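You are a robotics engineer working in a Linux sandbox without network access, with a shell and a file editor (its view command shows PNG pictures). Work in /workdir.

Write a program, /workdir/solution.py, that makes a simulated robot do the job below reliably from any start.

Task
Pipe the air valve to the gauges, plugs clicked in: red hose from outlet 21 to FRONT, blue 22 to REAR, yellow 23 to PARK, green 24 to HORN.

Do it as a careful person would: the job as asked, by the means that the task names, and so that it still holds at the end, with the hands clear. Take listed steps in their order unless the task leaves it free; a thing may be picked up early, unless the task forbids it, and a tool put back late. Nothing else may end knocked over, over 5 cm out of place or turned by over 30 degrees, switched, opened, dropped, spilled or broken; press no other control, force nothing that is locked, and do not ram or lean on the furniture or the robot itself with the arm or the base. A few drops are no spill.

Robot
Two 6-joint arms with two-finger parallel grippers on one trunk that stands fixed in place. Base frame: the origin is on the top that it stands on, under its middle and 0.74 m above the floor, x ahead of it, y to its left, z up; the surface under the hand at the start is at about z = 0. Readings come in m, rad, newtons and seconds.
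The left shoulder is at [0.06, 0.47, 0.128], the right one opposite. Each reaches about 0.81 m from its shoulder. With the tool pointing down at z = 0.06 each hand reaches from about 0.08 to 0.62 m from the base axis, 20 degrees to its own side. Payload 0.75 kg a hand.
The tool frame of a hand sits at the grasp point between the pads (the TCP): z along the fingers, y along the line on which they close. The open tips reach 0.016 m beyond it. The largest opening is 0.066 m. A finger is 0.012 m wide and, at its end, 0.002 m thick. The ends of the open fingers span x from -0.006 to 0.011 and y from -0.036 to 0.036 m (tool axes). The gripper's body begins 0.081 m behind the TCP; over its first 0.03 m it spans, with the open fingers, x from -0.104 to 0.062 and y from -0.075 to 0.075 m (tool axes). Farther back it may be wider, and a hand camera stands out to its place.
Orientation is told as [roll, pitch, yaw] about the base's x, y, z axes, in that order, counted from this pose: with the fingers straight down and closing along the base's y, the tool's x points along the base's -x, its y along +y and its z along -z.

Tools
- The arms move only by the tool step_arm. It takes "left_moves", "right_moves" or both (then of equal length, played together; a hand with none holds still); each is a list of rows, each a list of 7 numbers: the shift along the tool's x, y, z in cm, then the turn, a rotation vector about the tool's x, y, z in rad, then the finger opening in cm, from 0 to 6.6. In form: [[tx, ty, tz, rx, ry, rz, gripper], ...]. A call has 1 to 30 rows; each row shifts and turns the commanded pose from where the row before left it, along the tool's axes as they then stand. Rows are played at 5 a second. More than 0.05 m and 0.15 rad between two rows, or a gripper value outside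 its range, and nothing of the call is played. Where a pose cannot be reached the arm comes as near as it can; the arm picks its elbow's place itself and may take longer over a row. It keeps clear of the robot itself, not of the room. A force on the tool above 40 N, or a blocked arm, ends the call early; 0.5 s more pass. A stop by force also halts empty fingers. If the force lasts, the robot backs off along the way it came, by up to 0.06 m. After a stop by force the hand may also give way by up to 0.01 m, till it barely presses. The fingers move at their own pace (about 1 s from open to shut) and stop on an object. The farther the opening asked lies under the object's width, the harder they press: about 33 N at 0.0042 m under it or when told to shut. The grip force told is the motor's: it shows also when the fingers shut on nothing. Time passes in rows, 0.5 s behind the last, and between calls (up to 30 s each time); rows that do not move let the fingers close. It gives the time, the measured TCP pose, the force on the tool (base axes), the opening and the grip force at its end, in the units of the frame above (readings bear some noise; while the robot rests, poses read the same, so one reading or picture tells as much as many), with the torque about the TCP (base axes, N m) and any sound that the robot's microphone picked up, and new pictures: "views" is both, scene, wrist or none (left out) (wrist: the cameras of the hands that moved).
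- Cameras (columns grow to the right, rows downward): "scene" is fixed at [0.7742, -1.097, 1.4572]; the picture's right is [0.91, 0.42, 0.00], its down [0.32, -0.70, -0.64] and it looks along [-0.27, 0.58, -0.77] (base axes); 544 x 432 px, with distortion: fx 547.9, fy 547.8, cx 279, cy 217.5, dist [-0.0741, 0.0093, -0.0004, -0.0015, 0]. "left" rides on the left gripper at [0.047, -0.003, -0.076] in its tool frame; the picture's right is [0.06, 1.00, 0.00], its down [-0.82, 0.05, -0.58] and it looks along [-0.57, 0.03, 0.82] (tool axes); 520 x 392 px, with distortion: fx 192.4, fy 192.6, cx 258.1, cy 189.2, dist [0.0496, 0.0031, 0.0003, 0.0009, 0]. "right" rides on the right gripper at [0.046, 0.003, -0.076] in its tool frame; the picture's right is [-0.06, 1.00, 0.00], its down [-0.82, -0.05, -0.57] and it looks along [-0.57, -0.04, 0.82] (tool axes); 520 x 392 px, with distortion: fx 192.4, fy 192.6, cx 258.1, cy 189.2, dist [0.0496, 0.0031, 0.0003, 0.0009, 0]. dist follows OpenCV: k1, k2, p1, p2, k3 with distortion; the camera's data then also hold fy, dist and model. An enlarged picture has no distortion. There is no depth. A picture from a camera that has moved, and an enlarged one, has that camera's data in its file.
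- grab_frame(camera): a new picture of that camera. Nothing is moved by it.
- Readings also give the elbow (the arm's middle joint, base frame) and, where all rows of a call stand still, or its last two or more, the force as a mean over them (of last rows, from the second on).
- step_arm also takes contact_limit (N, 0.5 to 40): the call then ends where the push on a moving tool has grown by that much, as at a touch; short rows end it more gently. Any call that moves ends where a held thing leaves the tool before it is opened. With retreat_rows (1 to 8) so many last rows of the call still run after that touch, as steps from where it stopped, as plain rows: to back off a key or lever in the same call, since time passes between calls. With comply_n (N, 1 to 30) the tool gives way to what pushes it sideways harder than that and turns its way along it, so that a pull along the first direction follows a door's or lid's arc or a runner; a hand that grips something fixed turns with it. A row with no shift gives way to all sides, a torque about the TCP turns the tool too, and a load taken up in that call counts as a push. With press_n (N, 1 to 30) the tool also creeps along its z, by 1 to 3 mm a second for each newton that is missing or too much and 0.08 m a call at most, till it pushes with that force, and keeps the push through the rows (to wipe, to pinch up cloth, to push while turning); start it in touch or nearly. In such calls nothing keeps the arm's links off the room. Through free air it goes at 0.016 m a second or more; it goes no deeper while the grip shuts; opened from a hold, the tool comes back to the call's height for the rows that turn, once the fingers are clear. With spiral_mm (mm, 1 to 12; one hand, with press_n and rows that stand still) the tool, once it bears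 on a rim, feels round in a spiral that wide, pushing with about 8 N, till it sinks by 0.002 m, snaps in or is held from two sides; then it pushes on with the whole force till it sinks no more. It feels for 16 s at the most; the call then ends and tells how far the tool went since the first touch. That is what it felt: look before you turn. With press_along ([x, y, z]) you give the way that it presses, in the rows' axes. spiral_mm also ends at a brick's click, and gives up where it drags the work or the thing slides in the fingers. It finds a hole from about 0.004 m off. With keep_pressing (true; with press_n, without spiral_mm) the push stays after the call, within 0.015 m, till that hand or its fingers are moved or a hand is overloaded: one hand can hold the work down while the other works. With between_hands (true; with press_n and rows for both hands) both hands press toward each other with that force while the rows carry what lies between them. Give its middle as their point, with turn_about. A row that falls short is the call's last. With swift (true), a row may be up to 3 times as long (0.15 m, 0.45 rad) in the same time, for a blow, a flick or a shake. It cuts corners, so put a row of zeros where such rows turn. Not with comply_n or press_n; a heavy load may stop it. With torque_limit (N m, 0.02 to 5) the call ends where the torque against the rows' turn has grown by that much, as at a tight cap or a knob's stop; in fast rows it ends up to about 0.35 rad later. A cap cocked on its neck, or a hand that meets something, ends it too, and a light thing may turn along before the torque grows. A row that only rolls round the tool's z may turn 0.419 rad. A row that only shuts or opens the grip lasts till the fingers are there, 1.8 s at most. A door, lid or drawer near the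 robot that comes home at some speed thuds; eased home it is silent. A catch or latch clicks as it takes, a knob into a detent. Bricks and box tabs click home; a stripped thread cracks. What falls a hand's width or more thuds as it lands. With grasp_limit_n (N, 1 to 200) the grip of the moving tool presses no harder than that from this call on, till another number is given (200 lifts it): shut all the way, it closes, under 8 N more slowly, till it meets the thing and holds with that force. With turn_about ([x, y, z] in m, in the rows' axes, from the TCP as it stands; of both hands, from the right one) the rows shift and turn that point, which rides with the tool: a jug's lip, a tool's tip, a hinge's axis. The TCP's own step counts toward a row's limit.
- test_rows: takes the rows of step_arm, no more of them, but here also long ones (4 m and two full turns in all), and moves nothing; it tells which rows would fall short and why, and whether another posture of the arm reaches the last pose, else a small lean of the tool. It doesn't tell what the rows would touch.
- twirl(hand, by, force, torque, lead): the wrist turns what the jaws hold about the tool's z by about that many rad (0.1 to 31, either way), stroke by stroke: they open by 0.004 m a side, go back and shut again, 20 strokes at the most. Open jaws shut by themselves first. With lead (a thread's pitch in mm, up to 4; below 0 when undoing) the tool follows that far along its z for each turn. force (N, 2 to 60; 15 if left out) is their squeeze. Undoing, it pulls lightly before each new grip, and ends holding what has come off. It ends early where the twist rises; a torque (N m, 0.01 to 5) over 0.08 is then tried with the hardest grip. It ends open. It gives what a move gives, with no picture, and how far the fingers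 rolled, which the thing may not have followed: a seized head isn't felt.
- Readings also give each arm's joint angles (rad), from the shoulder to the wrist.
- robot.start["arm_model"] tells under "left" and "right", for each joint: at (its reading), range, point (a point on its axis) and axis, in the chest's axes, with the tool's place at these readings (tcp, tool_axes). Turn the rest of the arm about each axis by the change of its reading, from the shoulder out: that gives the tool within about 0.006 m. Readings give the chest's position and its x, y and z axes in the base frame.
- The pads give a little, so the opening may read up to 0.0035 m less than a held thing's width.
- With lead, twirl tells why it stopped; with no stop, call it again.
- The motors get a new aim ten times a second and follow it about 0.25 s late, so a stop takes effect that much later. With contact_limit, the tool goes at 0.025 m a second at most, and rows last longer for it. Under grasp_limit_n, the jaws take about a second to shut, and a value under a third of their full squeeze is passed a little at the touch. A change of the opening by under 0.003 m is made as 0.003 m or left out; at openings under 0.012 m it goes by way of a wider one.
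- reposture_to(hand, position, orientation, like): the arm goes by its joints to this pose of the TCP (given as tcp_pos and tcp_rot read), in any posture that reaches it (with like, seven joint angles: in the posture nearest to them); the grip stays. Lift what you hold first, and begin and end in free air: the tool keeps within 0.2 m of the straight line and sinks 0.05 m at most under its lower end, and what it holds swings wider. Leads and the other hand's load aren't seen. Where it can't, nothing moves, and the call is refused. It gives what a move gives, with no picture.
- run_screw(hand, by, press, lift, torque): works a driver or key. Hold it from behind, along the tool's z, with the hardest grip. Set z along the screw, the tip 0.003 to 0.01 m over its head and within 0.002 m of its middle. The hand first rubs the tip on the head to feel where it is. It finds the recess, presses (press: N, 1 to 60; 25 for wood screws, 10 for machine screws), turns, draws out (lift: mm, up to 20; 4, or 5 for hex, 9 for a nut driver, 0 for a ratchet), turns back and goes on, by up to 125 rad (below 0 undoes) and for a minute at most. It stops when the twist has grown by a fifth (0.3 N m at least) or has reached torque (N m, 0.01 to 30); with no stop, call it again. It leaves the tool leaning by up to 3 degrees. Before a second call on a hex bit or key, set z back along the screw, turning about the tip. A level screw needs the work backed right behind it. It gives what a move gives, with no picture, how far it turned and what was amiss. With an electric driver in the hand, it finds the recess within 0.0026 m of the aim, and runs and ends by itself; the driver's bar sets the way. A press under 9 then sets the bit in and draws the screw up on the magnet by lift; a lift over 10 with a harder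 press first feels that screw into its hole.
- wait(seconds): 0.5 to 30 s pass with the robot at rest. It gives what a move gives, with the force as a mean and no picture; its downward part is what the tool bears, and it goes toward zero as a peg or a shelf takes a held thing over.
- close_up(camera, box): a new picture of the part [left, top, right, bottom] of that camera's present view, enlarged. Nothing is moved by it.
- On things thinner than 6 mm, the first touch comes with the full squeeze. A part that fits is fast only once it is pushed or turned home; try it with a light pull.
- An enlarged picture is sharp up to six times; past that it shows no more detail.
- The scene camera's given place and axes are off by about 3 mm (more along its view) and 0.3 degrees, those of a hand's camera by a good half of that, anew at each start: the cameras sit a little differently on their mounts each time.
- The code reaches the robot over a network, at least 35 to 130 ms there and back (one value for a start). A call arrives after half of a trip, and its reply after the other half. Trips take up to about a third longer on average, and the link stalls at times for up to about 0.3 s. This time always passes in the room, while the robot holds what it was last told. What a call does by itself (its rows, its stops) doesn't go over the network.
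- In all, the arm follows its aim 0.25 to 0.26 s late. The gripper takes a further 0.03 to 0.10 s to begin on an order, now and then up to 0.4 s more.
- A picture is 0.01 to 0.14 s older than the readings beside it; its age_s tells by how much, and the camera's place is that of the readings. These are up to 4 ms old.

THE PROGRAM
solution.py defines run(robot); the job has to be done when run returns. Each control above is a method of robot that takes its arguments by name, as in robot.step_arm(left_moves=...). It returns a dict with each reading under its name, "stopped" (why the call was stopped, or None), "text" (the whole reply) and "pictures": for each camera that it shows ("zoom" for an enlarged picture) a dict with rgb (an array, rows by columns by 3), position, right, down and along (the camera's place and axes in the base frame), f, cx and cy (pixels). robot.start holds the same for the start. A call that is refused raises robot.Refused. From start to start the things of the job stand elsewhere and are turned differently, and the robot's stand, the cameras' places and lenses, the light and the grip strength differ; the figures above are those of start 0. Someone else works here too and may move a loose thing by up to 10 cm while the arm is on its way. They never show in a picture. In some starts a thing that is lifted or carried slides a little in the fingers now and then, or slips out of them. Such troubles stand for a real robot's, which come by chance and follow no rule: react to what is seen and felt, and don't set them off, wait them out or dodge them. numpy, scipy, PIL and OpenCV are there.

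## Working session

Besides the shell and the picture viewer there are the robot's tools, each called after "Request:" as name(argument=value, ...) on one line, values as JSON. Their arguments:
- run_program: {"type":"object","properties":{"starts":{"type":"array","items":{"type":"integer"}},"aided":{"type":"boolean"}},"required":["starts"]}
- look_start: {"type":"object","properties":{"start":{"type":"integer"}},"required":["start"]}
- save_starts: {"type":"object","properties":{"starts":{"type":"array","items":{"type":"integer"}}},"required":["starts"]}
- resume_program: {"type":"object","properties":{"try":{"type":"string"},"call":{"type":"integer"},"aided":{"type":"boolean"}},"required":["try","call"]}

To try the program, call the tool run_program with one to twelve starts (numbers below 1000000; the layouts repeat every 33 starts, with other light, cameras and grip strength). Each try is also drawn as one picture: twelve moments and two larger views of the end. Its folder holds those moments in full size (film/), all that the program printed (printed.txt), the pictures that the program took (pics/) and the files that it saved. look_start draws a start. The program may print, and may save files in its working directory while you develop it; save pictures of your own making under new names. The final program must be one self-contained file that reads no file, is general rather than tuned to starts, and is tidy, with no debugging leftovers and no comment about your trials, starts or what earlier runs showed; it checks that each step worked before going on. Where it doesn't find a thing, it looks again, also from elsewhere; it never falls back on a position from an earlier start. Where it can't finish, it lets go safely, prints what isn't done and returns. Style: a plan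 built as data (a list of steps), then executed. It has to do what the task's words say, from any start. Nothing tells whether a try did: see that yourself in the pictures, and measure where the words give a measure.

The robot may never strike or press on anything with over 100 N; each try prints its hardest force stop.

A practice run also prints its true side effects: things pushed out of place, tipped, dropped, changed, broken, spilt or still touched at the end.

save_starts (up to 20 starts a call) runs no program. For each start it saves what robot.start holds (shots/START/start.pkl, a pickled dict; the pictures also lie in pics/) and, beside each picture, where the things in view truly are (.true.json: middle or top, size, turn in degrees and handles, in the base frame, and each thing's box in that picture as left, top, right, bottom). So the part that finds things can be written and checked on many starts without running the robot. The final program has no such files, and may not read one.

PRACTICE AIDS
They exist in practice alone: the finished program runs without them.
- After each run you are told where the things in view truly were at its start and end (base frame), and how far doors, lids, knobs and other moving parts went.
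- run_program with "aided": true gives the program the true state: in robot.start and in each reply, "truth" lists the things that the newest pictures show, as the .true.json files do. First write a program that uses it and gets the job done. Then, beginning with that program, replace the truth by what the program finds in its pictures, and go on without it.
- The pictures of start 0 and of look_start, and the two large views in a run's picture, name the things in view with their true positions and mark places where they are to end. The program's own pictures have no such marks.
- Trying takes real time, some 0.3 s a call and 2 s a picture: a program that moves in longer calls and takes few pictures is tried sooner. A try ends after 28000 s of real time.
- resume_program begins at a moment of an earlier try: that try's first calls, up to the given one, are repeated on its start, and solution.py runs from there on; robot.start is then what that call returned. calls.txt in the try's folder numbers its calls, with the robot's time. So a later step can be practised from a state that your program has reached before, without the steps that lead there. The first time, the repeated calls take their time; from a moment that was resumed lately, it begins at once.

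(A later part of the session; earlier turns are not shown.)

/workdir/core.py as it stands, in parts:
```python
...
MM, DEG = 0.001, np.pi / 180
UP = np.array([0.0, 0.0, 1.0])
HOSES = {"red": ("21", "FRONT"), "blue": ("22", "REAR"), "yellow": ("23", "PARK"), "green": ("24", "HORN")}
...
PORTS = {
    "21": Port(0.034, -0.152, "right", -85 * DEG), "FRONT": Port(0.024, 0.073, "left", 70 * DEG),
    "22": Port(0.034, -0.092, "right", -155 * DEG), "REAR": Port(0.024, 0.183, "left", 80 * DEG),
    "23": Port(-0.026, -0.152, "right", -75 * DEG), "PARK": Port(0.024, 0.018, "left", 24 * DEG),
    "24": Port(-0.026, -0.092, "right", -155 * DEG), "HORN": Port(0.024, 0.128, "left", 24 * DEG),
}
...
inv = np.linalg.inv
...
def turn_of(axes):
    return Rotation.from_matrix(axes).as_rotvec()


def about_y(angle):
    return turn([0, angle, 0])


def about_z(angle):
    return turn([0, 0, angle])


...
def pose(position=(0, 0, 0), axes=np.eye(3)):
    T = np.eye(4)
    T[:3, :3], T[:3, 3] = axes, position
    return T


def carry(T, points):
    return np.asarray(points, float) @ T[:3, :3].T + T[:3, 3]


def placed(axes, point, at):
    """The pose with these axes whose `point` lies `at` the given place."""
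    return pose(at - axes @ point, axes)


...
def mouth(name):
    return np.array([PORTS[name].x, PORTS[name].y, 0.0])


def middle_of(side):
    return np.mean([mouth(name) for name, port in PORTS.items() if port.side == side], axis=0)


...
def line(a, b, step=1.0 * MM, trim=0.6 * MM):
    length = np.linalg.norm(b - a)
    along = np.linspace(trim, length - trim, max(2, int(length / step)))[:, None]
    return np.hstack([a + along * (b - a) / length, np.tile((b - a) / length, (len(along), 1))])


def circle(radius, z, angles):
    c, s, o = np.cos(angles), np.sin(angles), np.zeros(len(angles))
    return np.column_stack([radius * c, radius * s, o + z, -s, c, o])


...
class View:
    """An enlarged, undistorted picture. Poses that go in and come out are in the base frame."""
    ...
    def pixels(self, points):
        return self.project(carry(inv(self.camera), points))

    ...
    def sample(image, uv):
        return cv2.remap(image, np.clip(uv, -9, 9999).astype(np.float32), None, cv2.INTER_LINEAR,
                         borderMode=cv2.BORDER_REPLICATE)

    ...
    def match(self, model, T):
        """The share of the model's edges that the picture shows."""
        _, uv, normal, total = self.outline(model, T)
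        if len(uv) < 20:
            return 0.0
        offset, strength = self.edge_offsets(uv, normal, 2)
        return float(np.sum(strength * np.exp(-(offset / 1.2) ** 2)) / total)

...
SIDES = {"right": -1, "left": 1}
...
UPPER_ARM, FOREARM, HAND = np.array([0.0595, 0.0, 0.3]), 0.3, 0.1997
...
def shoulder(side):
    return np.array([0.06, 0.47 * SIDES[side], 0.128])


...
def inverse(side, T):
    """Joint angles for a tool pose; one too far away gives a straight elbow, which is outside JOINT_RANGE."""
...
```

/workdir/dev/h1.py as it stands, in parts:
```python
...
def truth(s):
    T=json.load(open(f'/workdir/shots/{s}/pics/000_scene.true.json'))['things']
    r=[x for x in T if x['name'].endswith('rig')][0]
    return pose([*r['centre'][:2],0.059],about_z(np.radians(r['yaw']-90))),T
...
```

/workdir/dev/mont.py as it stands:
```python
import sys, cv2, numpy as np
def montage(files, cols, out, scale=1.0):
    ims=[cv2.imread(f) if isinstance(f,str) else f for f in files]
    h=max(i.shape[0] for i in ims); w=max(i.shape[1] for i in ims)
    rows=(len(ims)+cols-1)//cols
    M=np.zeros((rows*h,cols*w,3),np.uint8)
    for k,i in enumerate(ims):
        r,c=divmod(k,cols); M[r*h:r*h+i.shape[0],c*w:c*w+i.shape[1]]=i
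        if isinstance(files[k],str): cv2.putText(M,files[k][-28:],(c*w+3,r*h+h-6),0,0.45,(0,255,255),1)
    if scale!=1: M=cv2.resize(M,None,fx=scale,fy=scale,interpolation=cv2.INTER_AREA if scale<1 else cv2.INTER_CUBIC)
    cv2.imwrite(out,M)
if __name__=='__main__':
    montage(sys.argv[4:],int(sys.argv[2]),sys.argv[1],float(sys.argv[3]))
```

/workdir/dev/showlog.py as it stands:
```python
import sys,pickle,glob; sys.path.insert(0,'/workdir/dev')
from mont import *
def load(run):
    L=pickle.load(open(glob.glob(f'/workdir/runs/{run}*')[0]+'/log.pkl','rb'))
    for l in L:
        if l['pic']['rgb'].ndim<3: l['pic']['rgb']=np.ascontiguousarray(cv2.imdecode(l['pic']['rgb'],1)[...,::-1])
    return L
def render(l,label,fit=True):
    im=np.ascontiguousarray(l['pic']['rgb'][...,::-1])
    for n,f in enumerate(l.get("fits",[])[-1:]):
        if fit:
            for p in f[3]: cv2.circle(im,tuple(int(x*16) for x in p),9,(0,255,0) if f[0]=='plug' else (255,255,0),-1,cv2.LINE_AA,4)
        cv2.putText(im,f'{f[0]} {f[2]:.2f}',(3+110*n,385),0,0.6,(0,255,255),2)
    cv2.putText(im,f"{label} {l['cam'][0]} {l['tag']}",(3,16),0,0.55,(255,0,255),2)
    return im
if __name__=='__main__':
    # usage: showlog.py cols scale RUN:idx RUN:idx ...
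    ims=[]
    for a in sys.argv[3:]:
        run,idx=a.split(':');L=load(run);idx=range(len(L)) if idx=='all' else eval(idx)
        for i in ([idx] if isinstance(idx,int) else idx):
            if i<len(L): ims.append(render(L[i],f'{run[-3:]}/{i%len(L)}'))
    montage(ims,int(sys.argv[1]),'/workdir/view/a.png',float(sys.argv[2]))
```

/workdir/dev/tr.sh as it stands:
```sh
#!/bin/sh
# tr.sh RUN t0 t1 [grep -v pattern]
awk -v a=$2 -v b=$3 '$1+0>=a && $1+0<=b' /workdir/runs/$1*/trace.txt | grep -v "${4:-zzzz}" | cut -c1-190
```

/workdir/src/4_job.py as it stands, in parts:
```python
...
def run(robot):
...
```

```bash
cd /workdir
ls runs | tr '\n' ' '; cat > dev/s1.py <<'E'
from h1 import *
import glob,re
for d in sorted(glob.glob('/workdir/runs/0[23][0-9]_start*')):
    try: S=pickle.load(open(d+'/state.pkl','rb'))
    except Exception as e: continue
    s=int(re.search(r'start(\d+)',d)[1]); W,_=truth(s%33)
    ks=[k for k in S if k!='pictures' and S[k].get('rig') is not None]
    if not ks: continue
    rig=S[min(ks)]['rig']
    print(d[-12:], 'err',[(carry(rig,middle_of(x))-carry(W,middle_of(x)))[:2]*1000 for x in SIDES],'yaw',np.degrees(turn_of((rig@inv(W))[:3,:3])[2]).round(1))
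E
cd dev && python s1.py; cd ..; for s in 7 8 10 13 5 14 24 2; do echo == $s; grep -m8 "pic [23] " runs/031_start$s*/trace.txt | cut -c1-120; done
```

```text
003_start0 004_start5 004_start7 005_start8 006_start8 007_start8 008_start8 009_start8 010_start8 011_start8 012_start8 013_start8 014_start8 015_start8 016_start8 017_start8 018_start8 019_start5 019_start8 020_start8 021_start8 022_start8 023_start0 023_start10 023_start7 023_start8 024_start0 025_start0 026_start8 027_start8 028_start0 028_start10 028_start13 028_start5 028_start7 028_start8 029_start13 030_start13 031_start10 031_start13 031_start14 031_start2 031_start24 031_start5 031_start7 031_start8 s/028_start0 err [array([0.95, 0.68]), array([-2.41,  0.78])] yaw 0.9
/028_start10 err [array([-2.53,  4.62]), array([-1.08,  4.46])] yaw -0.4
/028_start13 err [array([-5.71,  5.22]), array([-5.3 ,  5.14])] yaw -0.1
s/028_start5 err [array([0.19, 2.57]), array([-2.86,  2.87])] yaw 0.8
s/028_start7 err [array([ 1.07, -4.18]), array([ 1.22, -4.19])] yaw -0.0
s/028_start8 err [array([-2.11, -0.09]), array([-4.45,  0.07])] yaw 0.6
/029_start13 err [array([-5.71,  5.22]), array([-5.3 ,  5.14])] yaw -0.1
/030_start13 err [array([-5.71,  5.22]), array([-5.3 ,  5.14])] yaw -0.1
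/031_start10 err [array([-4.45,  4.38]), array([2.19, 3.56])] yaw -1.7
/031_start13 err [array([-8.05,  5.22]), array([-3.89,  4.29])] yaw -1.1
/031_start14 err [array([-9.38,  9.54]), array([-3.99,  8.7 ])] yaw -1.4
s/031_start2 err [array([-3.58,  0.42]), array([-2.5 ,  0.34])] yaw -0.3
/031_start24 err [array([-3.09, -2.36]), array([ 0.44, -2.95])] yaw -0.9
s/031_start5 err [array([ 0.91, -0.05]), array([ 3.87, -0.39])] yaw -0.8
s/031_start7 err [array([56.97,  5.79]), array([-6.58,  0.15])] yaw 16.4
s/031_start8 err [array([-1.14,  1.66]), array([-11.75,   2.18])] yaw 2.7
== 7
5     pic 3 rig q 0.36 d [35.2 -6.6  4.6] rot [-2.3 -4.7  1.9]
5     pic 3 rig q 0.31 d [ 2.3 -0.7 -4.7] rot [-0.1  2.3 -2.5]
5     pic 3 rig q 0.31 d [-0.   0.  -0.2] rot [ 0. -0.  0.]
5     pic 3 rig q 0.42 d [-12.4  -3.7  -7.2] rot [ 1.4 -6.8 -3.8]
5     pic 3 rig q 0.51 d [-0.4  0.6  2.2] rot [1.5 0.9 0.5]
5     pic 3 rig q 0.51 d [-0.  0.  0.] rot [ 0. -0. -0.]
== 8
5     pic 3 rig q 0.75 d [ 1.3  2.2 -1.7] rot [-0.4 -1.   0.4]
5     pic 3 rig q 0.75 d [ 0. -0.  0.] rot [-0.  0. -0.]
5     pic 3 rig q 0.76 d [ 0.  0. -0.] rot [ 0. -0.  0.]
5     pic 3 rig q 0.52 d [ 2.1 -2.1 -0.8] rot [-0.6 -1.7 -2.3]
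5     pic 3 rig q 0.52 d [-0.   0.   0.1] rot [ 0.1 -0.9 -0. ]
5     pic 3 rig q 0.52 d [0. 0. 0.] rot [ 0.  0. -0.]
== 10
5     pic 3 rig q 0.41 d [-19.3   1.3   1.6] rot [ 1.2 -2.1 -3.8]
5     pic 3 rig q 0.66 d [-0.2 -0.3  0. ] rot [-0.5  2.9  1.6]
5     pic 3 rig q 0.66 d [ 0.  -0.   0.1] rot [-0. -0. -0.]
5     pic 3 rig q 0.41 d [-0.8 14.6 -6.8] rot [ 3.6 -0.9 -1.4]
5     pic 3 rig q 0.41 d [-0.   0.1  0.2] rot [0.  0.4 0. ]
5     pic 3 rig q 0.41 d [-0.  0.  0.] rot [-0. -0. -0.]
== 13
5     pic 3 rig q 0.49 d [  9.9  38.  -16.7] rot [ 4.5 -6.4  2.9]
5     pic 3 rig q 0.79 d [-7.  -6.9 21.5] rot [-2.   6.1 -0.6]
5     pic 3 rig q 0.80 d [ 0. -0.  0.] rot [-0.  0. -0.]
5     pic 3 rig q 0.33 d [-10.4  19.9   1.2] rot [ 0.1 -5.7  5.1]
5     pic 3 rig q 0.36 d [ 0.3 -0.3 -1.5] rot [-0.1  5.4  0.1]
5     pic 3 rig q 0.36 d [ 0.  0. -0.] rot [-0.  0.  0.]
== 5
5     pic 3 rig q 0.82 d [ 0.5  9.7 -4.3] rot [-1.6  0.4  0. ]
5     pic 3 rig q 0.82 d [-0. -0.  0.] rot [ 0.   0.1 -0. ]
5     pic 3 rig q 0.82 d [ 0.  0. -0.] rot [ 0. -0.  0.]
5     pic 3 rig q 0.38 d [-3.5 27.9  1.4] rot [3.5 0.2 2.7]
5     pic 3 rig q 0.38 d [-0.  0.  0.] rot [ 0.  0. -0.]
5     pic 3 rig q 0.38 d [ 0. -0. -0.] rot [ 0.  0. -0.]
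== 14
5     pic 3 rig q 0.80 d [ 0.2 11.4  4.8] rot [ 1.8 -3.9  0.3]
5     pic 3 rig q 0.80 d [ 0. -0.  0.] rot [ 0.  0. -0.]
5     pic 3 rig q 0.80 d [ 0.   0.  -0.1] rot [ 0. -0.  0.]
5     pic 3 rig q 0.45 d [-0.6  5.1 -0.2] rot [ 1.2 -1.4 -1.1]
5     pic 3 rig q 0.45 d [-0.  -0.  -0.1] rot [-0.  -0.3 -0. ]
5     pic 3 rig q 0.45 d [-0.  0.  0.] rot [-0.  0. -0.]
== 24
5     pic 3 rig q 0.40 d [-22.6  -2.9   0.2] rot [-0.1 -1.9 -4. ]
5     pic 3 rig q 0.77 d [ 0.  -0.1 -1.3] rot [-0.   4.2  1.8]
5     pic 3 rig q 0.77 d [ 0.  0. -0.] rot [0. 0. 0.]
5     pic 3 rig q 0.44 d [ 2.1 -1.7 -1.7] rot [ 0.5 -1.3 -0.8]
5     pic 3 rig q 0.44 d [-0.  0.  0.] rot [ 0.   0.1 -0. ]
5     pic 3 rig q 0.44 d [ 0. -0. -0.] rot [-0.  0.  0.]
== 2
runs/031_start2/trace.txt:6     pic 3 rig q 0.78 d [-6.6  3.2 -3.5] rot [-2.1 -1.3  0.1]
runs/031_start2/trace.txt:6     pic 3 rig q 0.79 d [-0.  -0.   0.1] rot [-0.  0. -0.]
runs/031_start2/trace.txt:6     pic 3 rig q 0.79 d [ 0.  0. -0.] rot [ 0. -0.  0.]
runs/031_start2/trace.txt:6     pic 3 rig q 0.49 d [ 1.7 10.9  3.9] rot [ 0.1 -0.9 -4.9]
runs/031_start2/trace.txt:6     pic 3 rig q 0.50 d [-0.  0. -0.] rot [ 0.  -0.1  0. ]
runs/031_start2/trace.txt:6     pic 3 rig q 0.50 d [ 0. -0.  0.] rot [-0.  0. -0.]
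runs/031_start24/trace.txt:5     pic 3 rig q 0.40 d [-22.6  -2.9   0.2] rot [-0.1 -1.9 -4. ]
runs/031_start24/trace.txt:5     pic 3 rig q 0.77 d [ 0.  -0.1 -1.3] rot [-0.   4.2  1.8]
runs/031_start24/trace.txt:5     pic 3 rig q 0.77 d [ 0.  0. -0.] rot [0. 0. 0.]
runs/031_start24/trace.txt:5     pic 3 rig q 0.44 d [ 2.1 -1.7 -1.7] rot [ 0.5 -1.3 -0.8]
runs/031_start24/trace.txt:5     pic 3 rig q 0.44 d [-0.  0.  0.] rot [ 0.   0.1 -0. ]
runs/031_start24/trace.txt:5     pic 3 rig q 0.44 d [ 0. -0. -0.] rot [-0.  0.  0.]
```

```bash
cd /workdir && python dev/showlog.py 3 1.0 031_start7:0 031_start7:2 031_start7:3 031_start13:2 031_start13:3 028_start7:2 028_start7:3 031_start8:3 031_start8:2
```

```text
(no output)
```

View /workdir/view/a.png

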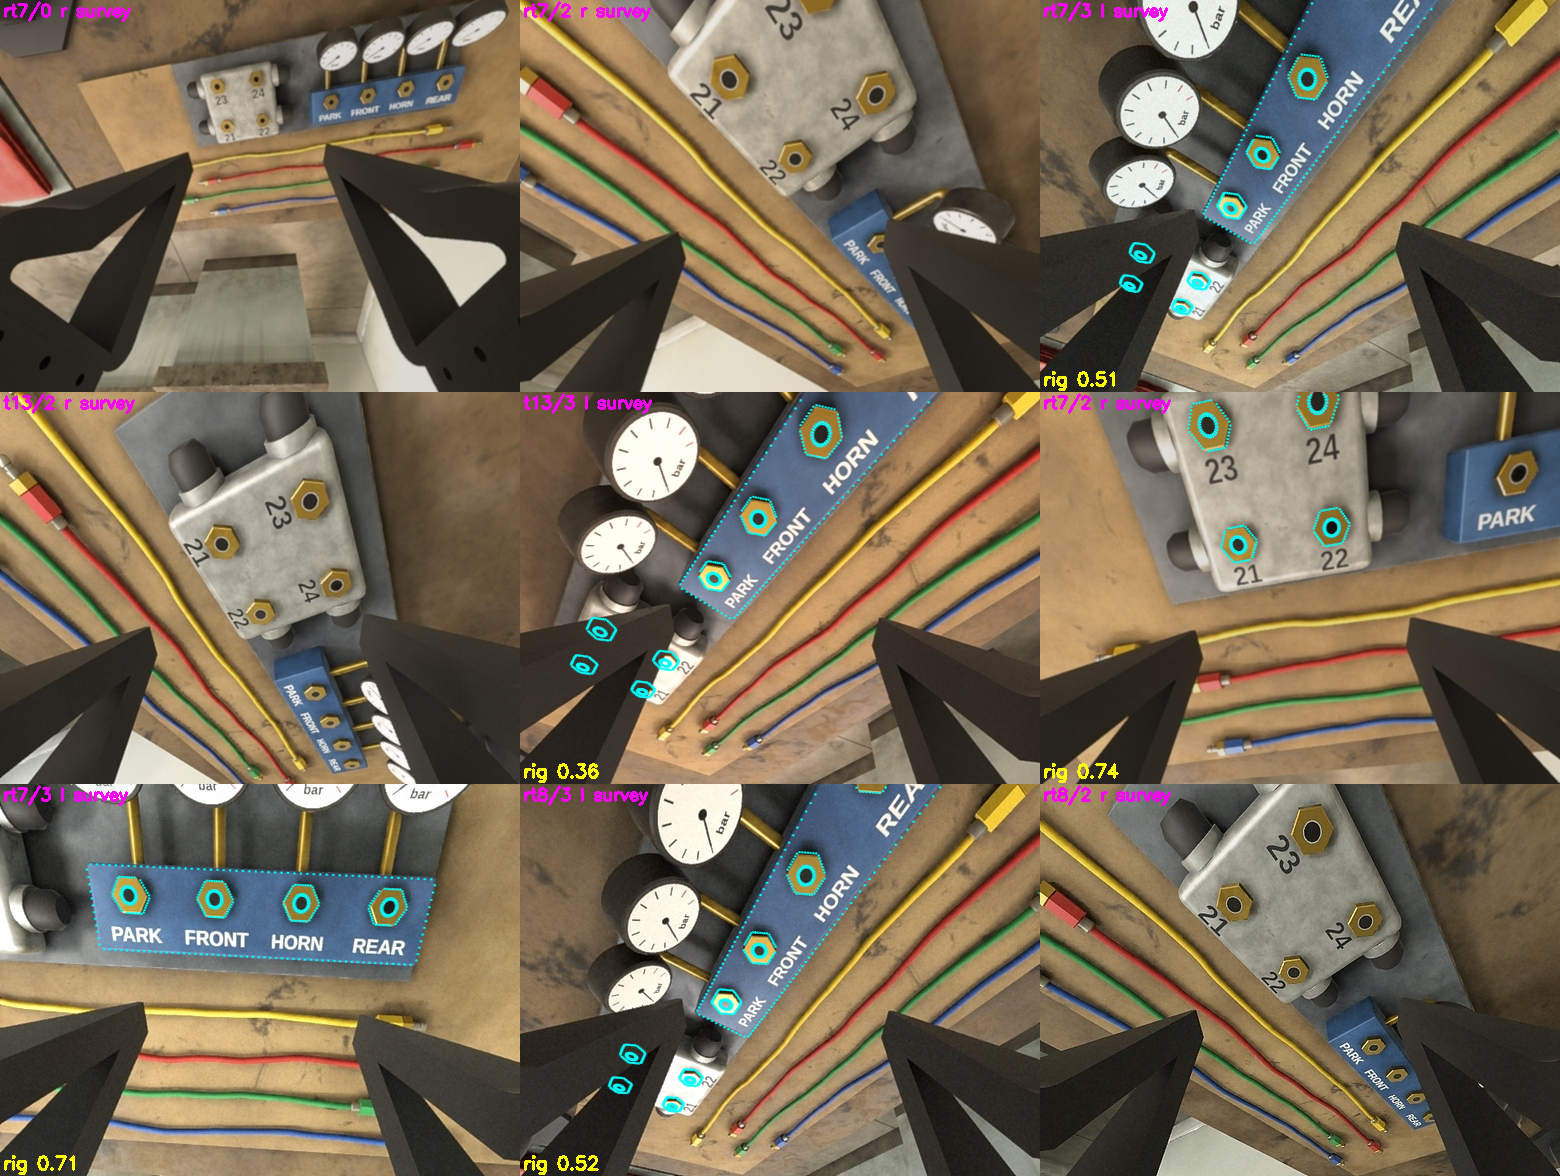

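```bash
cd /workdir && dev/tr.sh 031_start14 6 45 | head -60; echo; dev/tr.sh 031_start24 6 110 "pic" | head -80
```

```text
14     moved right [-1.7 -1.7 -5.8]
14     moved left [-3.6 -0.5 -2.6]
14     pic 5 plug q 0.74 d [-0.2 -4.3  3.3] rot [90.6 -5.9  0.5]
14     pic 5 plug q 0.74 d [-0.  -0.2  0.4] rot [-0.3  0.1 -0. ]
14     pic 5 plug q 0.46 d [-0.  -1.2 -0.6] rot [-4.4  0.2 -0.1]
14     pic 7 plug q 0.68 d [ 0.2 -0.4  1.7] rot [  3.7 120.8 129. ]
14     pic 7 plug q 0.68 d [0.  0.1 0.3] rot [ 0.4  0.  -0. ]
14     pic 7 plug q 0.49 d [0.  0.6 0.4] rot [-0.1  0.2  0.2]
14   found {'21': (array([ 174.8, -236.2,  -35.1]), array([ 0., -1., -0.])), 'FRONT': (array([145.9, 304. , -35.4]), array([-0. ,  1. ,  0.1]))}
14 STEP make_room red 21 call 11
14 STEP make_room red FRONT call 11
14 STEP take red 21 call 11
22     moved right [-0.8 -0.4  0.6]
22     pic 8 plug q 0.61 d [-12.9  12.3  -1.5] rot [-4.5 -0.9  2. ]
24     moved right [-0.4  2.2  4.6]
24     pic 9 plug q 0.73 d [-3.3  2.3  0.8] rot [2.  0.8 0.2]
24 TROUBLE the red plug is no longer where it was
24 STEP lay_back  call 15
26     moved right [-1.2 -0.2 -7.5]
28     moved left [-0.5 -1.9  0.5]
31     moved right [ 2.   0.5 -3.8]
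31     moved left [-2.7 -0.7 -2. ]
31 STEP find red ['21', 'FRONT'] call 20
32     moved right [ 1.1  1.6 -3.8]
32     moved left [-2.5 -0.6 -2. ]
32     pic 11 plug q 0.74 d [-0.6 -3.4  3. ] rot [90.6 -6.   0.5]
32     pic 11 plug q 0.74 d [ 0.  0. -0.] rot [ 0.  -0.2  0. ]
32     pic 11 plug q 0.46 d [-0.1 -1.6  0. ] rot [-4.8  0.1 -0.1]
32     pic 13 plug q 0.69 d [-0.  -0.6  1.5] rot [  3.6 120.7 129.3]
32     pic 13 plug q 0.69 d [0.  0.1 0.3] rot [ 0.4  0.  -0. ]
32     pic 13 plug q 0.48 d [0.1 0.7 0.7] rot [-0.1  0.1 -0. ]
32   found {'21': (array([ 175.1, -235.6,  -35.9]), array([ 0., -1., -0.])), 'FRONT': (array([145.6, 304.1, -35.6]), array([-0. ,  1. ,  0.1]))}
32 STEP make_room red 21 call 25
32 STEP make_room red FRONT call 25
32 STEP take red 21 call 25
39     moved right [-0.7  0.3  1.4]
39     pic 14 plug q 0.65 d [-13.   11.6   0.8] rot [ 0.1 -0.5  2.4]
41     moved right [1.6 1.9 5.6]
41     pic 15 plug q 0.70 d [-2.4  0.8 -2.3] rot [-3.   0.7 -0.3]

14     moved right [-0.3 -0.4 -9.9]
14     moved left [-2.9 -0.6 -3.6]
14   found {'21': (array([ 137.3, -227.2,  -32.4]), array([ 0., -1., -0.])), 'FRONT': (array([141.2, 306.9, -39.1]), array([-0.1,  1. ,  0.1]))}
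14 STEP make_room red 21 call 11
14 STEP make_room red FRONT call 11
14 STEP take red 21 call 11
22     moved right [-0.2  1.8  1.3]
23     moved right [3.9 2.1 6.1]
38   settled [-0.9  0.2 -0.3] 0.2
41     moved right [ 0.   3.7 12.7]
42   held [17.4 -0.1 27.3] 57.0 off [-0.   5.4 -3.2] w 0.0146 TRUE z 0.019 tilt 91
42 TROUBLE the right hand has a poor grip on the red plug
42 STEP lay_back  call 23
44     moved right [0.1 0.  5.9]
47     moved right [-1.5 -1.4 -4.9]
49     moved left [-0.4 -2.3  0.3]
51     moved right [ 0.6 -4.7  1.3]
51     moved left [-0.4 -1.1 -2.4]
51 STEP find red ['21', 'FRONT'] call 29
52     moved right [-0.3 -4.1  0.8]
52     moved left [-0.4 -1.1 -2.4]
52   found {'21': (array([ 136.5, -227.2,  -31.8]), array([ 0., -1., -0.])), 'FRONT': (array([141.4, 307. , -39. ]), array([-0.1,  1. ,  0.1]))}
52 STEP make_room red 21 call 34
52 STEP make_room red FRONT call 34
52 STEP take red 21 call 34
59     moved right [-1.5 -2.2  8. ]
61     moved right [ 1.9  0.2 13. ]
68   settled [ 0.6 -0.2 -0.9] 0.3
71     moved right [-6.8  6.7 25.8]
73 TROUBLE the right hand missed the red plug
73 STEP lay_back  call 42
76     moved right [ 0.9 -1.3 -5. ]
78     moved left [-0.5 -1.2 -1.2]
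80     moved right [ 0.5 -1.6 -1. ]
80     moved left [-2.2  0.5 -3.5]
80 STEP find red ['21', 'FRONT'] call 47
81     moved right [-0.4 -1.  -1.2]
81     moved left [-2.2  0.5 -3.3]
81   found {'21': (array([ 136.4, -227.9,  -31.7]), array([ 0., -1., -0.])), 'FRONT': (array([140.9, 307.2, -39.1]), array([-0.1,  1. ,  0.1]))}
81 STEP make_room red 21 call 52
81 STEP make_room red FRONT call 52
81 STEP take red 21 call 52
88     moved right [-0.4 -1.   3.3]
90     moved right [1.4 1.  7.5]
94   settled [ 0.5  0.1 -0.2] 0.3
97     moved right [-6.6  7.5 27.2]
98 TROUBLE the right hand missed the red plug
98 STEP lay_back  call 59
101     moved right [ 0.7 -1.6 -7.5]
103     moved left [-0.8 -1.3 -0.2]
105     moved right [ 0.9 -0.9 -1.5]
105     moved left [-0.2  1.  -3.1]
105 STEP find red ['21', 'FRONT'] call 64
106     moved right [ 0.5 -0.5 -1.5]
106     moved left [-0.3  1.  -3.1]
106   found {'21': (array([ 136.2, -227.2,  -32.1]), array([ 0., -1., -0.])), 'FRONT': (array([140.8, 307. , -39.2]), array([-0.1,  1. ,  0.1]))}
106 STEP make_room red 21 call 69
106 STEP make_room red FRONT call 69
106 STEP take red 21 call 69
```

```bash
cd /workdir && python dev/showlog.py 4 0.75 031_start14:8 031_start14:9 031_start14:15 031_start14:4 "031_start24:range(8,11)" "031_start24:range(15,17)" "031_start24:range(21,24)"; grep -n "call 2[0-3]\|call 4[01]" runs/031_start24/calls.txt | head; sed -n 18,24p runs/031_start24/calls.txt | cut -c1-400
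```

```text
18 34.7 s step_arm
19 38.3 s step_arm
20 41.0 s step_arm
21 42.4 s step_arm
22 42.5 s close_up
23 43.2 s close_up
24 44.5 s step_arm
```

View /workdir/view/a.png

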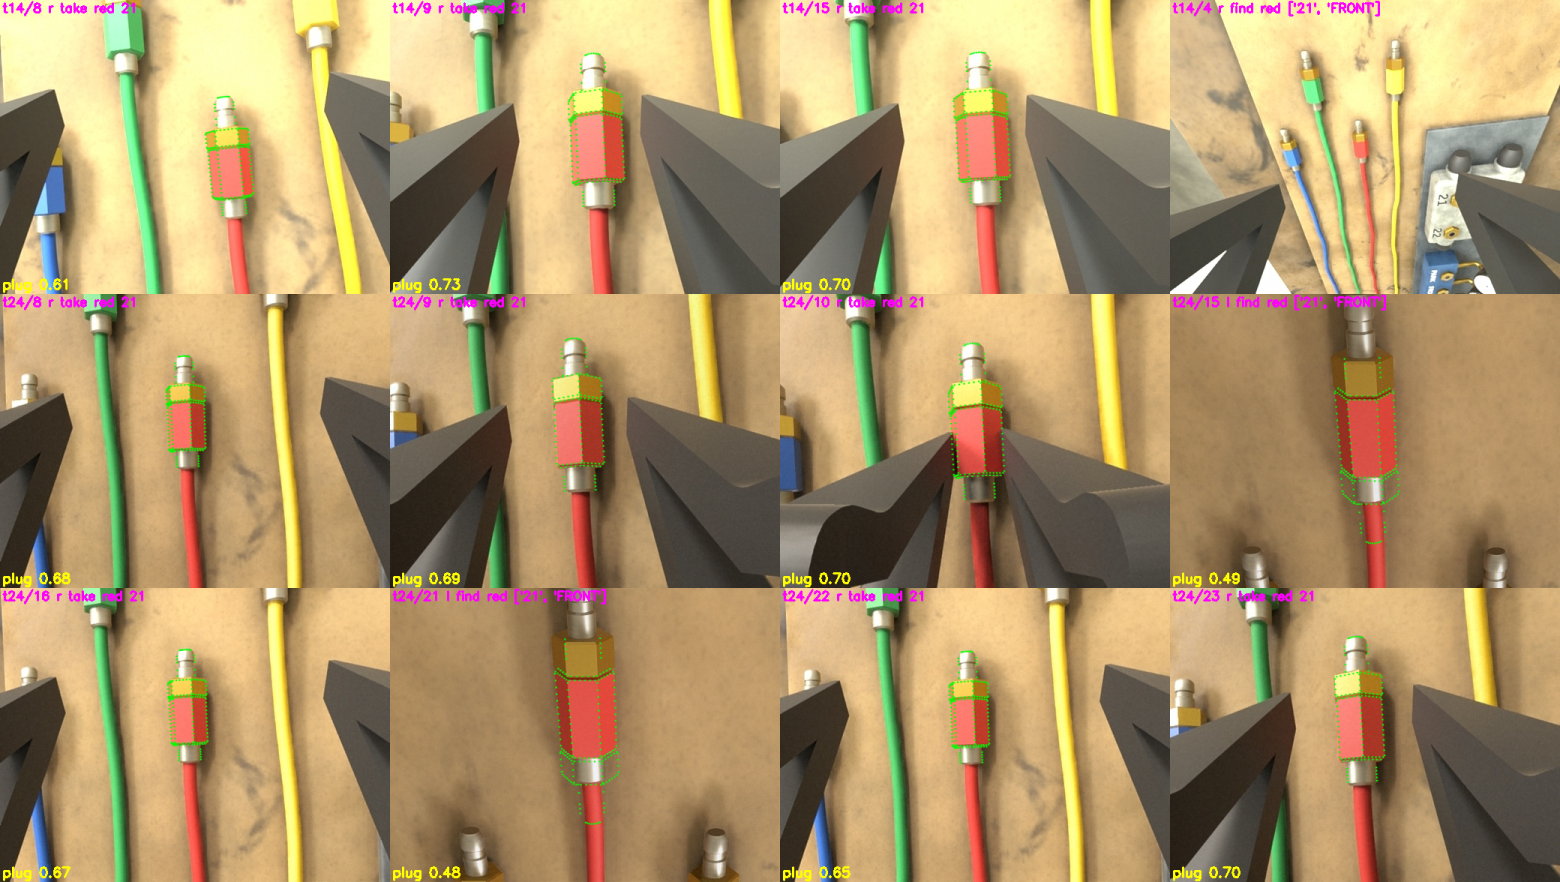

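```bash
cd /workdir && ls runs/031_start24 runs/031_start24/film | head -40; cat > dev/s2.py <<'E'
from h1 import *
from showlog import load
L=load('031_start24');S=pickle.load(open('/workdir/runs/031_start24/state.pkl','rb'))
for k in (19,20,21,38,39,40,41):
    if k in S:
        a=S[k]['arms']['right']['aim'];q=inverse('right',a)
        up=about_z(q[0])@about_y(q[1]);el=shoulder('right')+up@UPPER_ARM
        print(k,a[:3,3],q,'elbow',el,'wrist',carry(a,[0,0,-HAND]))
W,T=truth(24)
for t in T: print(t['name'],t.get('centre'),t.get('size'),t.get('yaw'))
E
cd dev; python s2.py
```

```text
runs/031_start24:
calls.txt
film
film.png
log.pkl
pics
printed.txt
solution.py
state.pkl
trace.txt

runs/031_start24/film:
00_0s.png
01_22s.png
02_35s.png
03_52s.png
04_71s.png
05_88s.png
06_100s.png
07_122s.png
08_147s.png
09_175s.png
10_197s.png
11_225s.png
19 [ 0.38 -0.09  0.05] [ 1.02  1.05  0.57 -0.45  2.01 -0.5 ] elbow [ 0.21 -0.22  0.22] wrist [0.37 0.03 0.21]
20 [ 0.39 -0.09  0.02] [ 1.02  1.11  0.58 -0.45  1.96 -0.48] elbow [ 0.22 -0.22  0.21] wrist [0.37 0.03 0.18]
21 [ 0.39 -0.09  0.02] [ 1.02  1.11  0.58 -0.45  1.96 -0.48] elbow [ 0.22 -0.22  0.21] wrist [0.37 0.03 0.18]
39 [ 0.38 -0.09  0.04] [ 1.08  1.05  0.66 -0.57  1.97 -0.37] elbow [ 0.2  -0.22  0.23] wrist [0.34 0.05 0.19]
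40 [ 0.38 -0.09  0.04] [ 1.08  1.05  0.66 -0.57  1.97 -0.37] elbow [ 0.2  -0.22  0.23] wrist [0.34 0.05 0.19]
41 [ 0.39 -0.09  0.01] [ 1.06  1.11  0.64 -0.57  1.92 -0.36] elbow [ 0.2  -0.21  0.21] wrist [0.35 0.04 0.16]
red air hose [0.412, 0.156, 0.016] None None
red hose plug [0.394, -0.097, 0.019] [0.015, 0.017, 0.049] -94.0
red hose plug [0.432, 0.409, 0.019] [0.015, 0.017, 0.049] -93.0
blue air hose [0.492, 0.15, 0.016] None None
blue hose plug [0.474, -0.103, 0.019] [0.015, 0.017, 0.049] -93.0
blue hose plug [0.512, 0.403, 0.019] [0.015, 0.017, 0.049] -93.0
yellow air hose [0.367, 0.095, 0.016] None None
yellow hose plug [0.349, -0.158, 0.019] [0.015, 0.017, 0.049] -94.0
yellow hose plug [0.387, 0.348, 0.019] [0.015, 0.017, 0.049] -93.0
green air hose [0.447, 0.089, 0.016] None None
green hose plug [0.429, -0.164, 0.019] [0.015, 0.017, 0.049] -94.0
green hose plug [0.467, 0.342, 0.019] [0.015, 0.017, 0.049] -93.0
air valve test rig [0.265, 0.135, 0.058] [0.45, 0.14, 0.091] 86.0
air valve job board [0.353, 0.128, 0.006] [0.8, 0.32, 0.012] 86.0
```

```bash
cd /workdir && python -c "
import cv2,numpy as np
a=[cv2.imread(f'runs/031_start24/film/{n}.png') for n in ('00_0s','04_71s')]
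print(a[0].shape)
cv2.imwrite('view/a.png',cv2.resize(np.hstack(a),None,fx=1.4,fy=1.4,interpolation=cv2.INTER_CUBIC))"
```

```text
(400, 640, 3)
```

View /workdir/view/a.png

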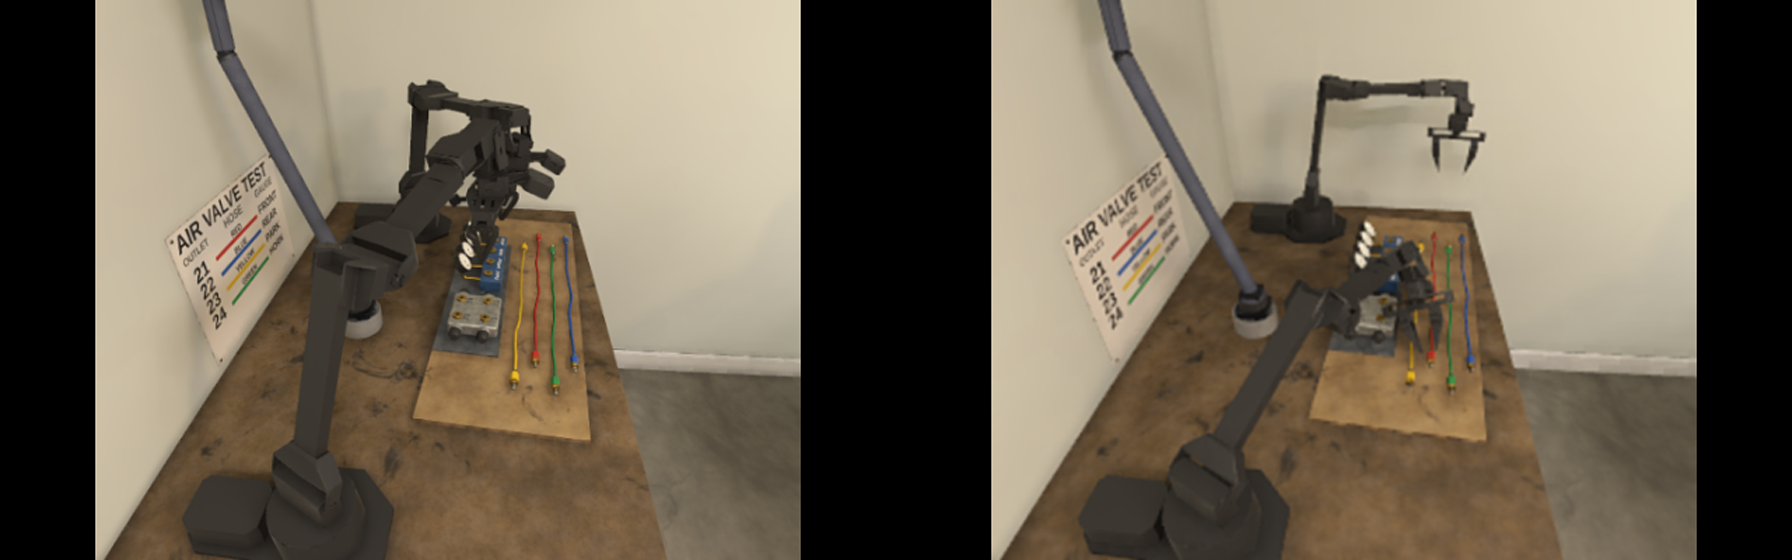

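```bash
cd /workdir && cat > dev/s3.py <<'E'
from h1 import *
from showlog import load
import glob,re
from collections import defaultdict
col={n:c for c,ns in HOSES.items() for n in ns}
D=defaultdict(list)
for d in sorted(glob.glob('/workdir/runs/028*')+glob.glob('/workdir/runs/031*')):
    L=load(d.split('/')[-1])
    for i,l in enumerate(L):
        w=l['tag'].split()
        if not w or w[0] not in('take','find') or not l['fits']: continue
        f=max(l['fits'],key=lambda f:f[2])
        if f[0]!='plug' or f[2]<0.6: continue
        v=View(l['pic']);T=f[1]
        def s(z0,z1,dx=0):
            P=carry(T,np.outer(np.linspace(z0,z1,9)*MM,UP))+np.cross(T[:3,2],UP)*dx
            return np.median(v.sample(v.rgb,v.pixels(P)[None])[0],0)
        D[w[1]].append((s(-23,-11),d[-11:],i));D['brass'].append((s(-5,-1),d[-11:],i))
        if w[0]=='find': D['board'].append((s(-23,-11,0.018),d[-11:],i))
pickle.dump(D,open('/tmp/col.pkl','wb'))
im=np.full((800,1000,3),255,np.uint8)
for x in np.arange(-1.5,2.1,.5): cv2.line(im,(int(400+x*250),0),(int(400+x*250),800),(220,220,220));cv2.putText(im,f'{x}',(int(400+x*250),790),0,.5,(0,0,0))
for y in np.arange(-2,1.1,.5): cv2.line(im,(0,int(280-y*250)),(1000,int(280-y*250)),(220,220,220));cv2.putText(im,f'{y}',(0,int(280-y*250)),0,.5,(0,0,0))
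for k,c in dict(red=(0,0,255),blue=(255,0,0),green=(0,160,0),yellow=(0,220,220),brass=(0,100,160),board=(0,0,0)).items():
    for rgb,_,_ in D[k]:
        r,g,b=np.log(rgb+12);cv2.circle(im,(int(400+(r-g)*250),int(280-(b-g)*250)),2,c,-1)
cv2.imwrite('/workdir/view/a.png',im)
E
cd dev; python s3.py
```

```text
(no output)
```

View /workdir/view/a.png

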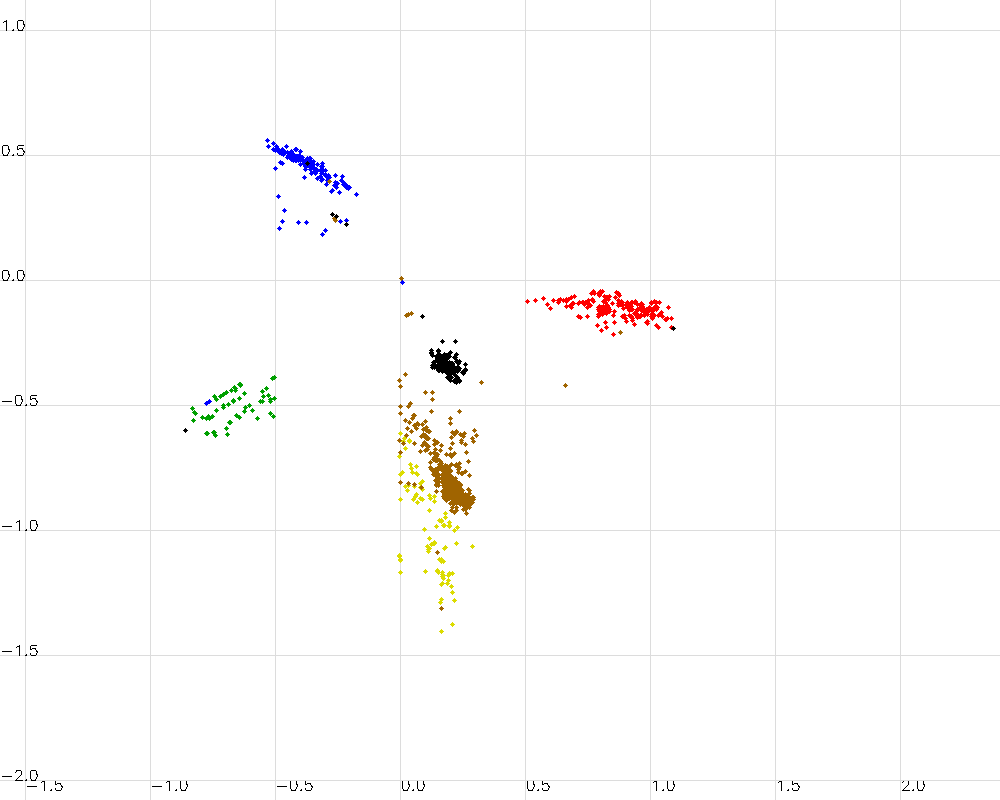

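```bash
cd /workdir && cat > dev/s4.py <<'E'
import pickle,numpy as np,subprocess
D=pickle.load(open('/tmp/col.pkl','rb'));o=[]
for rgb,d,i in D['blue']:
    r,g,b=np.log(rgb+12)
    if b-g<0.3: o.append(f"{d.lstrip('/')}:{i}")
print(o)
subprocess.run(['python','/workdir/dev/showlog.py','6','0.5']+o[:12])
E
python dev/s4.py
```

```text
['028_start10:52', '028_start10:57', '028_start13:62', '028_start13:63', '028_start7:47', '031_start14:54', '031_start14:58', '031_start14:62', '031_start14:65', '031_start14:66', '031_start14:67', '031_start14:68']
```

View /workdir/view/a.png

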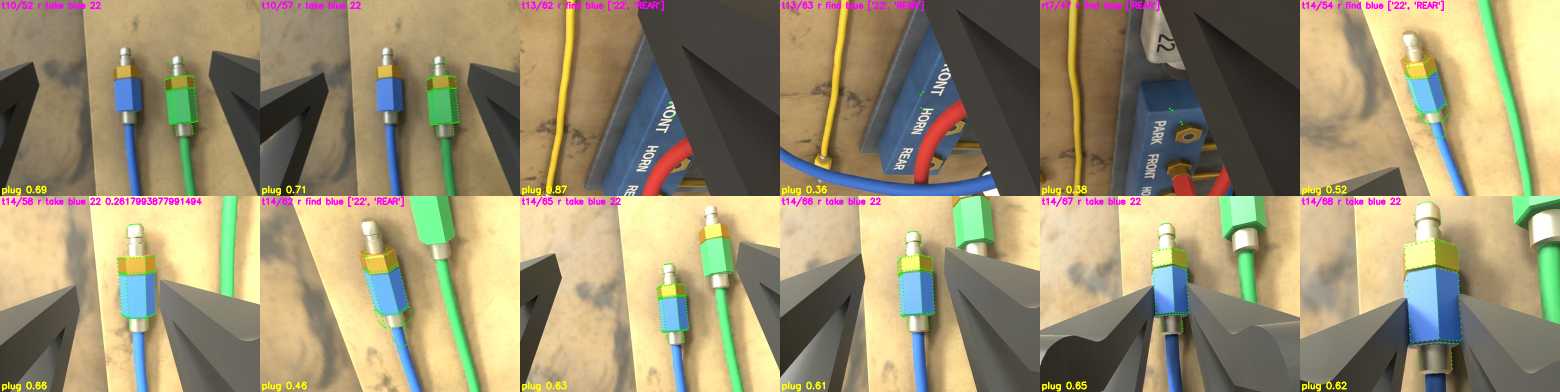

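```bash
cd /workdir && cat > dev/s5.py <<'E'
from h1 import *
from showlog import load
import glob,re
rng=np.random.default_rng(0)
for d in sorted(glob.glob('/workdir/runs/028*')):
    L=load(d.split('/')[-1]);s=int(re.search(r'start(\d+)',d)[1]);W,_=truth(s)
    for i,side in ((2,'right'),(3,'left')):
        v=View(L[i]['pic']);o=[]
        for k in range(4):
            m=middle_of(side);g=placed(W[:3,:3]@about_z(rng.uniform(-7,7)*DEG),m,carry(W,m)+np.r_[rng.uniform(-.035,.035,2),0])
            t=time.time();r,q=v.rig(set(),g,m,0.06)
            pm=[v.match(port_edges,r@pose(mouth(n))) for n in PORTS if PORTS[n].side==side]
            o.append(f'{np.linalg.norm(carry(r,m)-carry(W,m))*1000:3.0f}mm q{q:.2f} p{np.median(pm):.2f}')
        print(s,side,o,round(time.time()-t,1))
E
cd dev; python s5.py; cd ..; python dev/showlog.py 4 0.75 "031_start8:[-3,-2]" "031_start10:[-3,-2]" "031_start13:[-3,-2]" "031_start2:[-3,-2]"; grep -A40 "STEP inspect" runs/031_start8/trace.txt | cut -c1-100
```

```text
0 right ['  6mm q0.43 p0.81', '  6mm q0.43 p0.80', '  6mm q0.43 p0.82', '  6mm q0.43 p0.80'] 2.2
0 left ['  9mm q0.29 p0.60', '  9mm q0.42 p0.76', ' 11mm q0.32 p0.62', '  9mm q0.42 p0.76'] 1.9
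10 right ['  8mm q0.42 p0.79', '  8mm q0.41 p0.80', '  8mm q0.41 p0.79', '  8mm q0.42 p0.79'] 2.5
10 left [' 19mm q0.42 p0.75', ' 19mm q0.43 p0.76', ' 19mm q0.43 p0.77', ' 19mm q0.42 p0.75'] 2.6
13 right [' 16mm q0.39 p0.83', ' 16mm q0.39 p0.83', ' 16mm q0.38 p0.82', ' 16mm q0.38 p0.82'] 2.4
13 left ['  4mm q0.31 p0.68', '  3mm q0.41 p0.82', '  3mm q0.41 p0.82', '  3mm q0.41 p0.81'] 2.5
5 right ['  6mm q0.44 p0.82', '  6mm q0.44 p0.82', '  6mm q0.44 p0.82', '  6mm q0.44 p0.81'] 2.4
5 left [' 11mm q0.42 p0.78', ' 11mm q0.42 p0.78', ' 11mm q0.42 p0.78', ' 11mm q0.42 p0.78'] 2.5
7 right [' 59mm q0.23 p0.38', '  6mm q0.39 p0.74', '  6mm q0.39 p0.74', '  6mm q0.39 p0.74'] 2.4
7 left [' 15mm q0.40 p0.80', ' 15mm q0.40 p0.81', ' 15mm q0.40 p0.81', ' 15mm q0.40 p0.82'] 2.2
8 right ['  3mm q0.43 p0.76', '  3mm q0.43 p0.76', '  3mm q0.43 p0.76', '  3mm q0.43 p0.76'] 2.3
8 left ['  5mm q0.40 p0.78', '  5mm q0.40 p0.78', '  5mm q0.40 p0.78', '  5mm q0.40 p0.77'] 2.0
716 STEP inspect  call 358
719     moved right [ 0.4  0.4 -2.9]
719     moved left [ 1.4  6.  -0.9]
719     pic 149 rig q 0.42 d [ 1.4 -2.6  4.5] rot [-0.3  3.  -1.2]
719     pic 149 rig q 0.42 d [-0.1 -0.2  0.5] rot [-0.1  0.2  0. ]
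719     pic 149 rig q 0.43 d [-0.  -0.2  0.3] rot [-0.  0.  0.]
719     pic 149 rig q 0.50 d [-0.5 -9.1 11.3] rot [ 2.7 -6.2 -3.7]
719     pic 149 rig q 0.52 d [-1.1  1.3  3.2] rot [ 0.6 -2.1  0.2]
719     pic 149 rig q 0.53 d [-0.   0.   0.1] rot [0. 0. 0.]
726     moved right [-4.1  2.  -3.8]
726     moved left [-1.   0.5  4.5]
726     port match 0.55
726     port match 0.33
726     port match 0.51
726     port match 0.29
726     port match 0.38
726     port match 0.33
726     port match 0.44
726     port match 0.36
```

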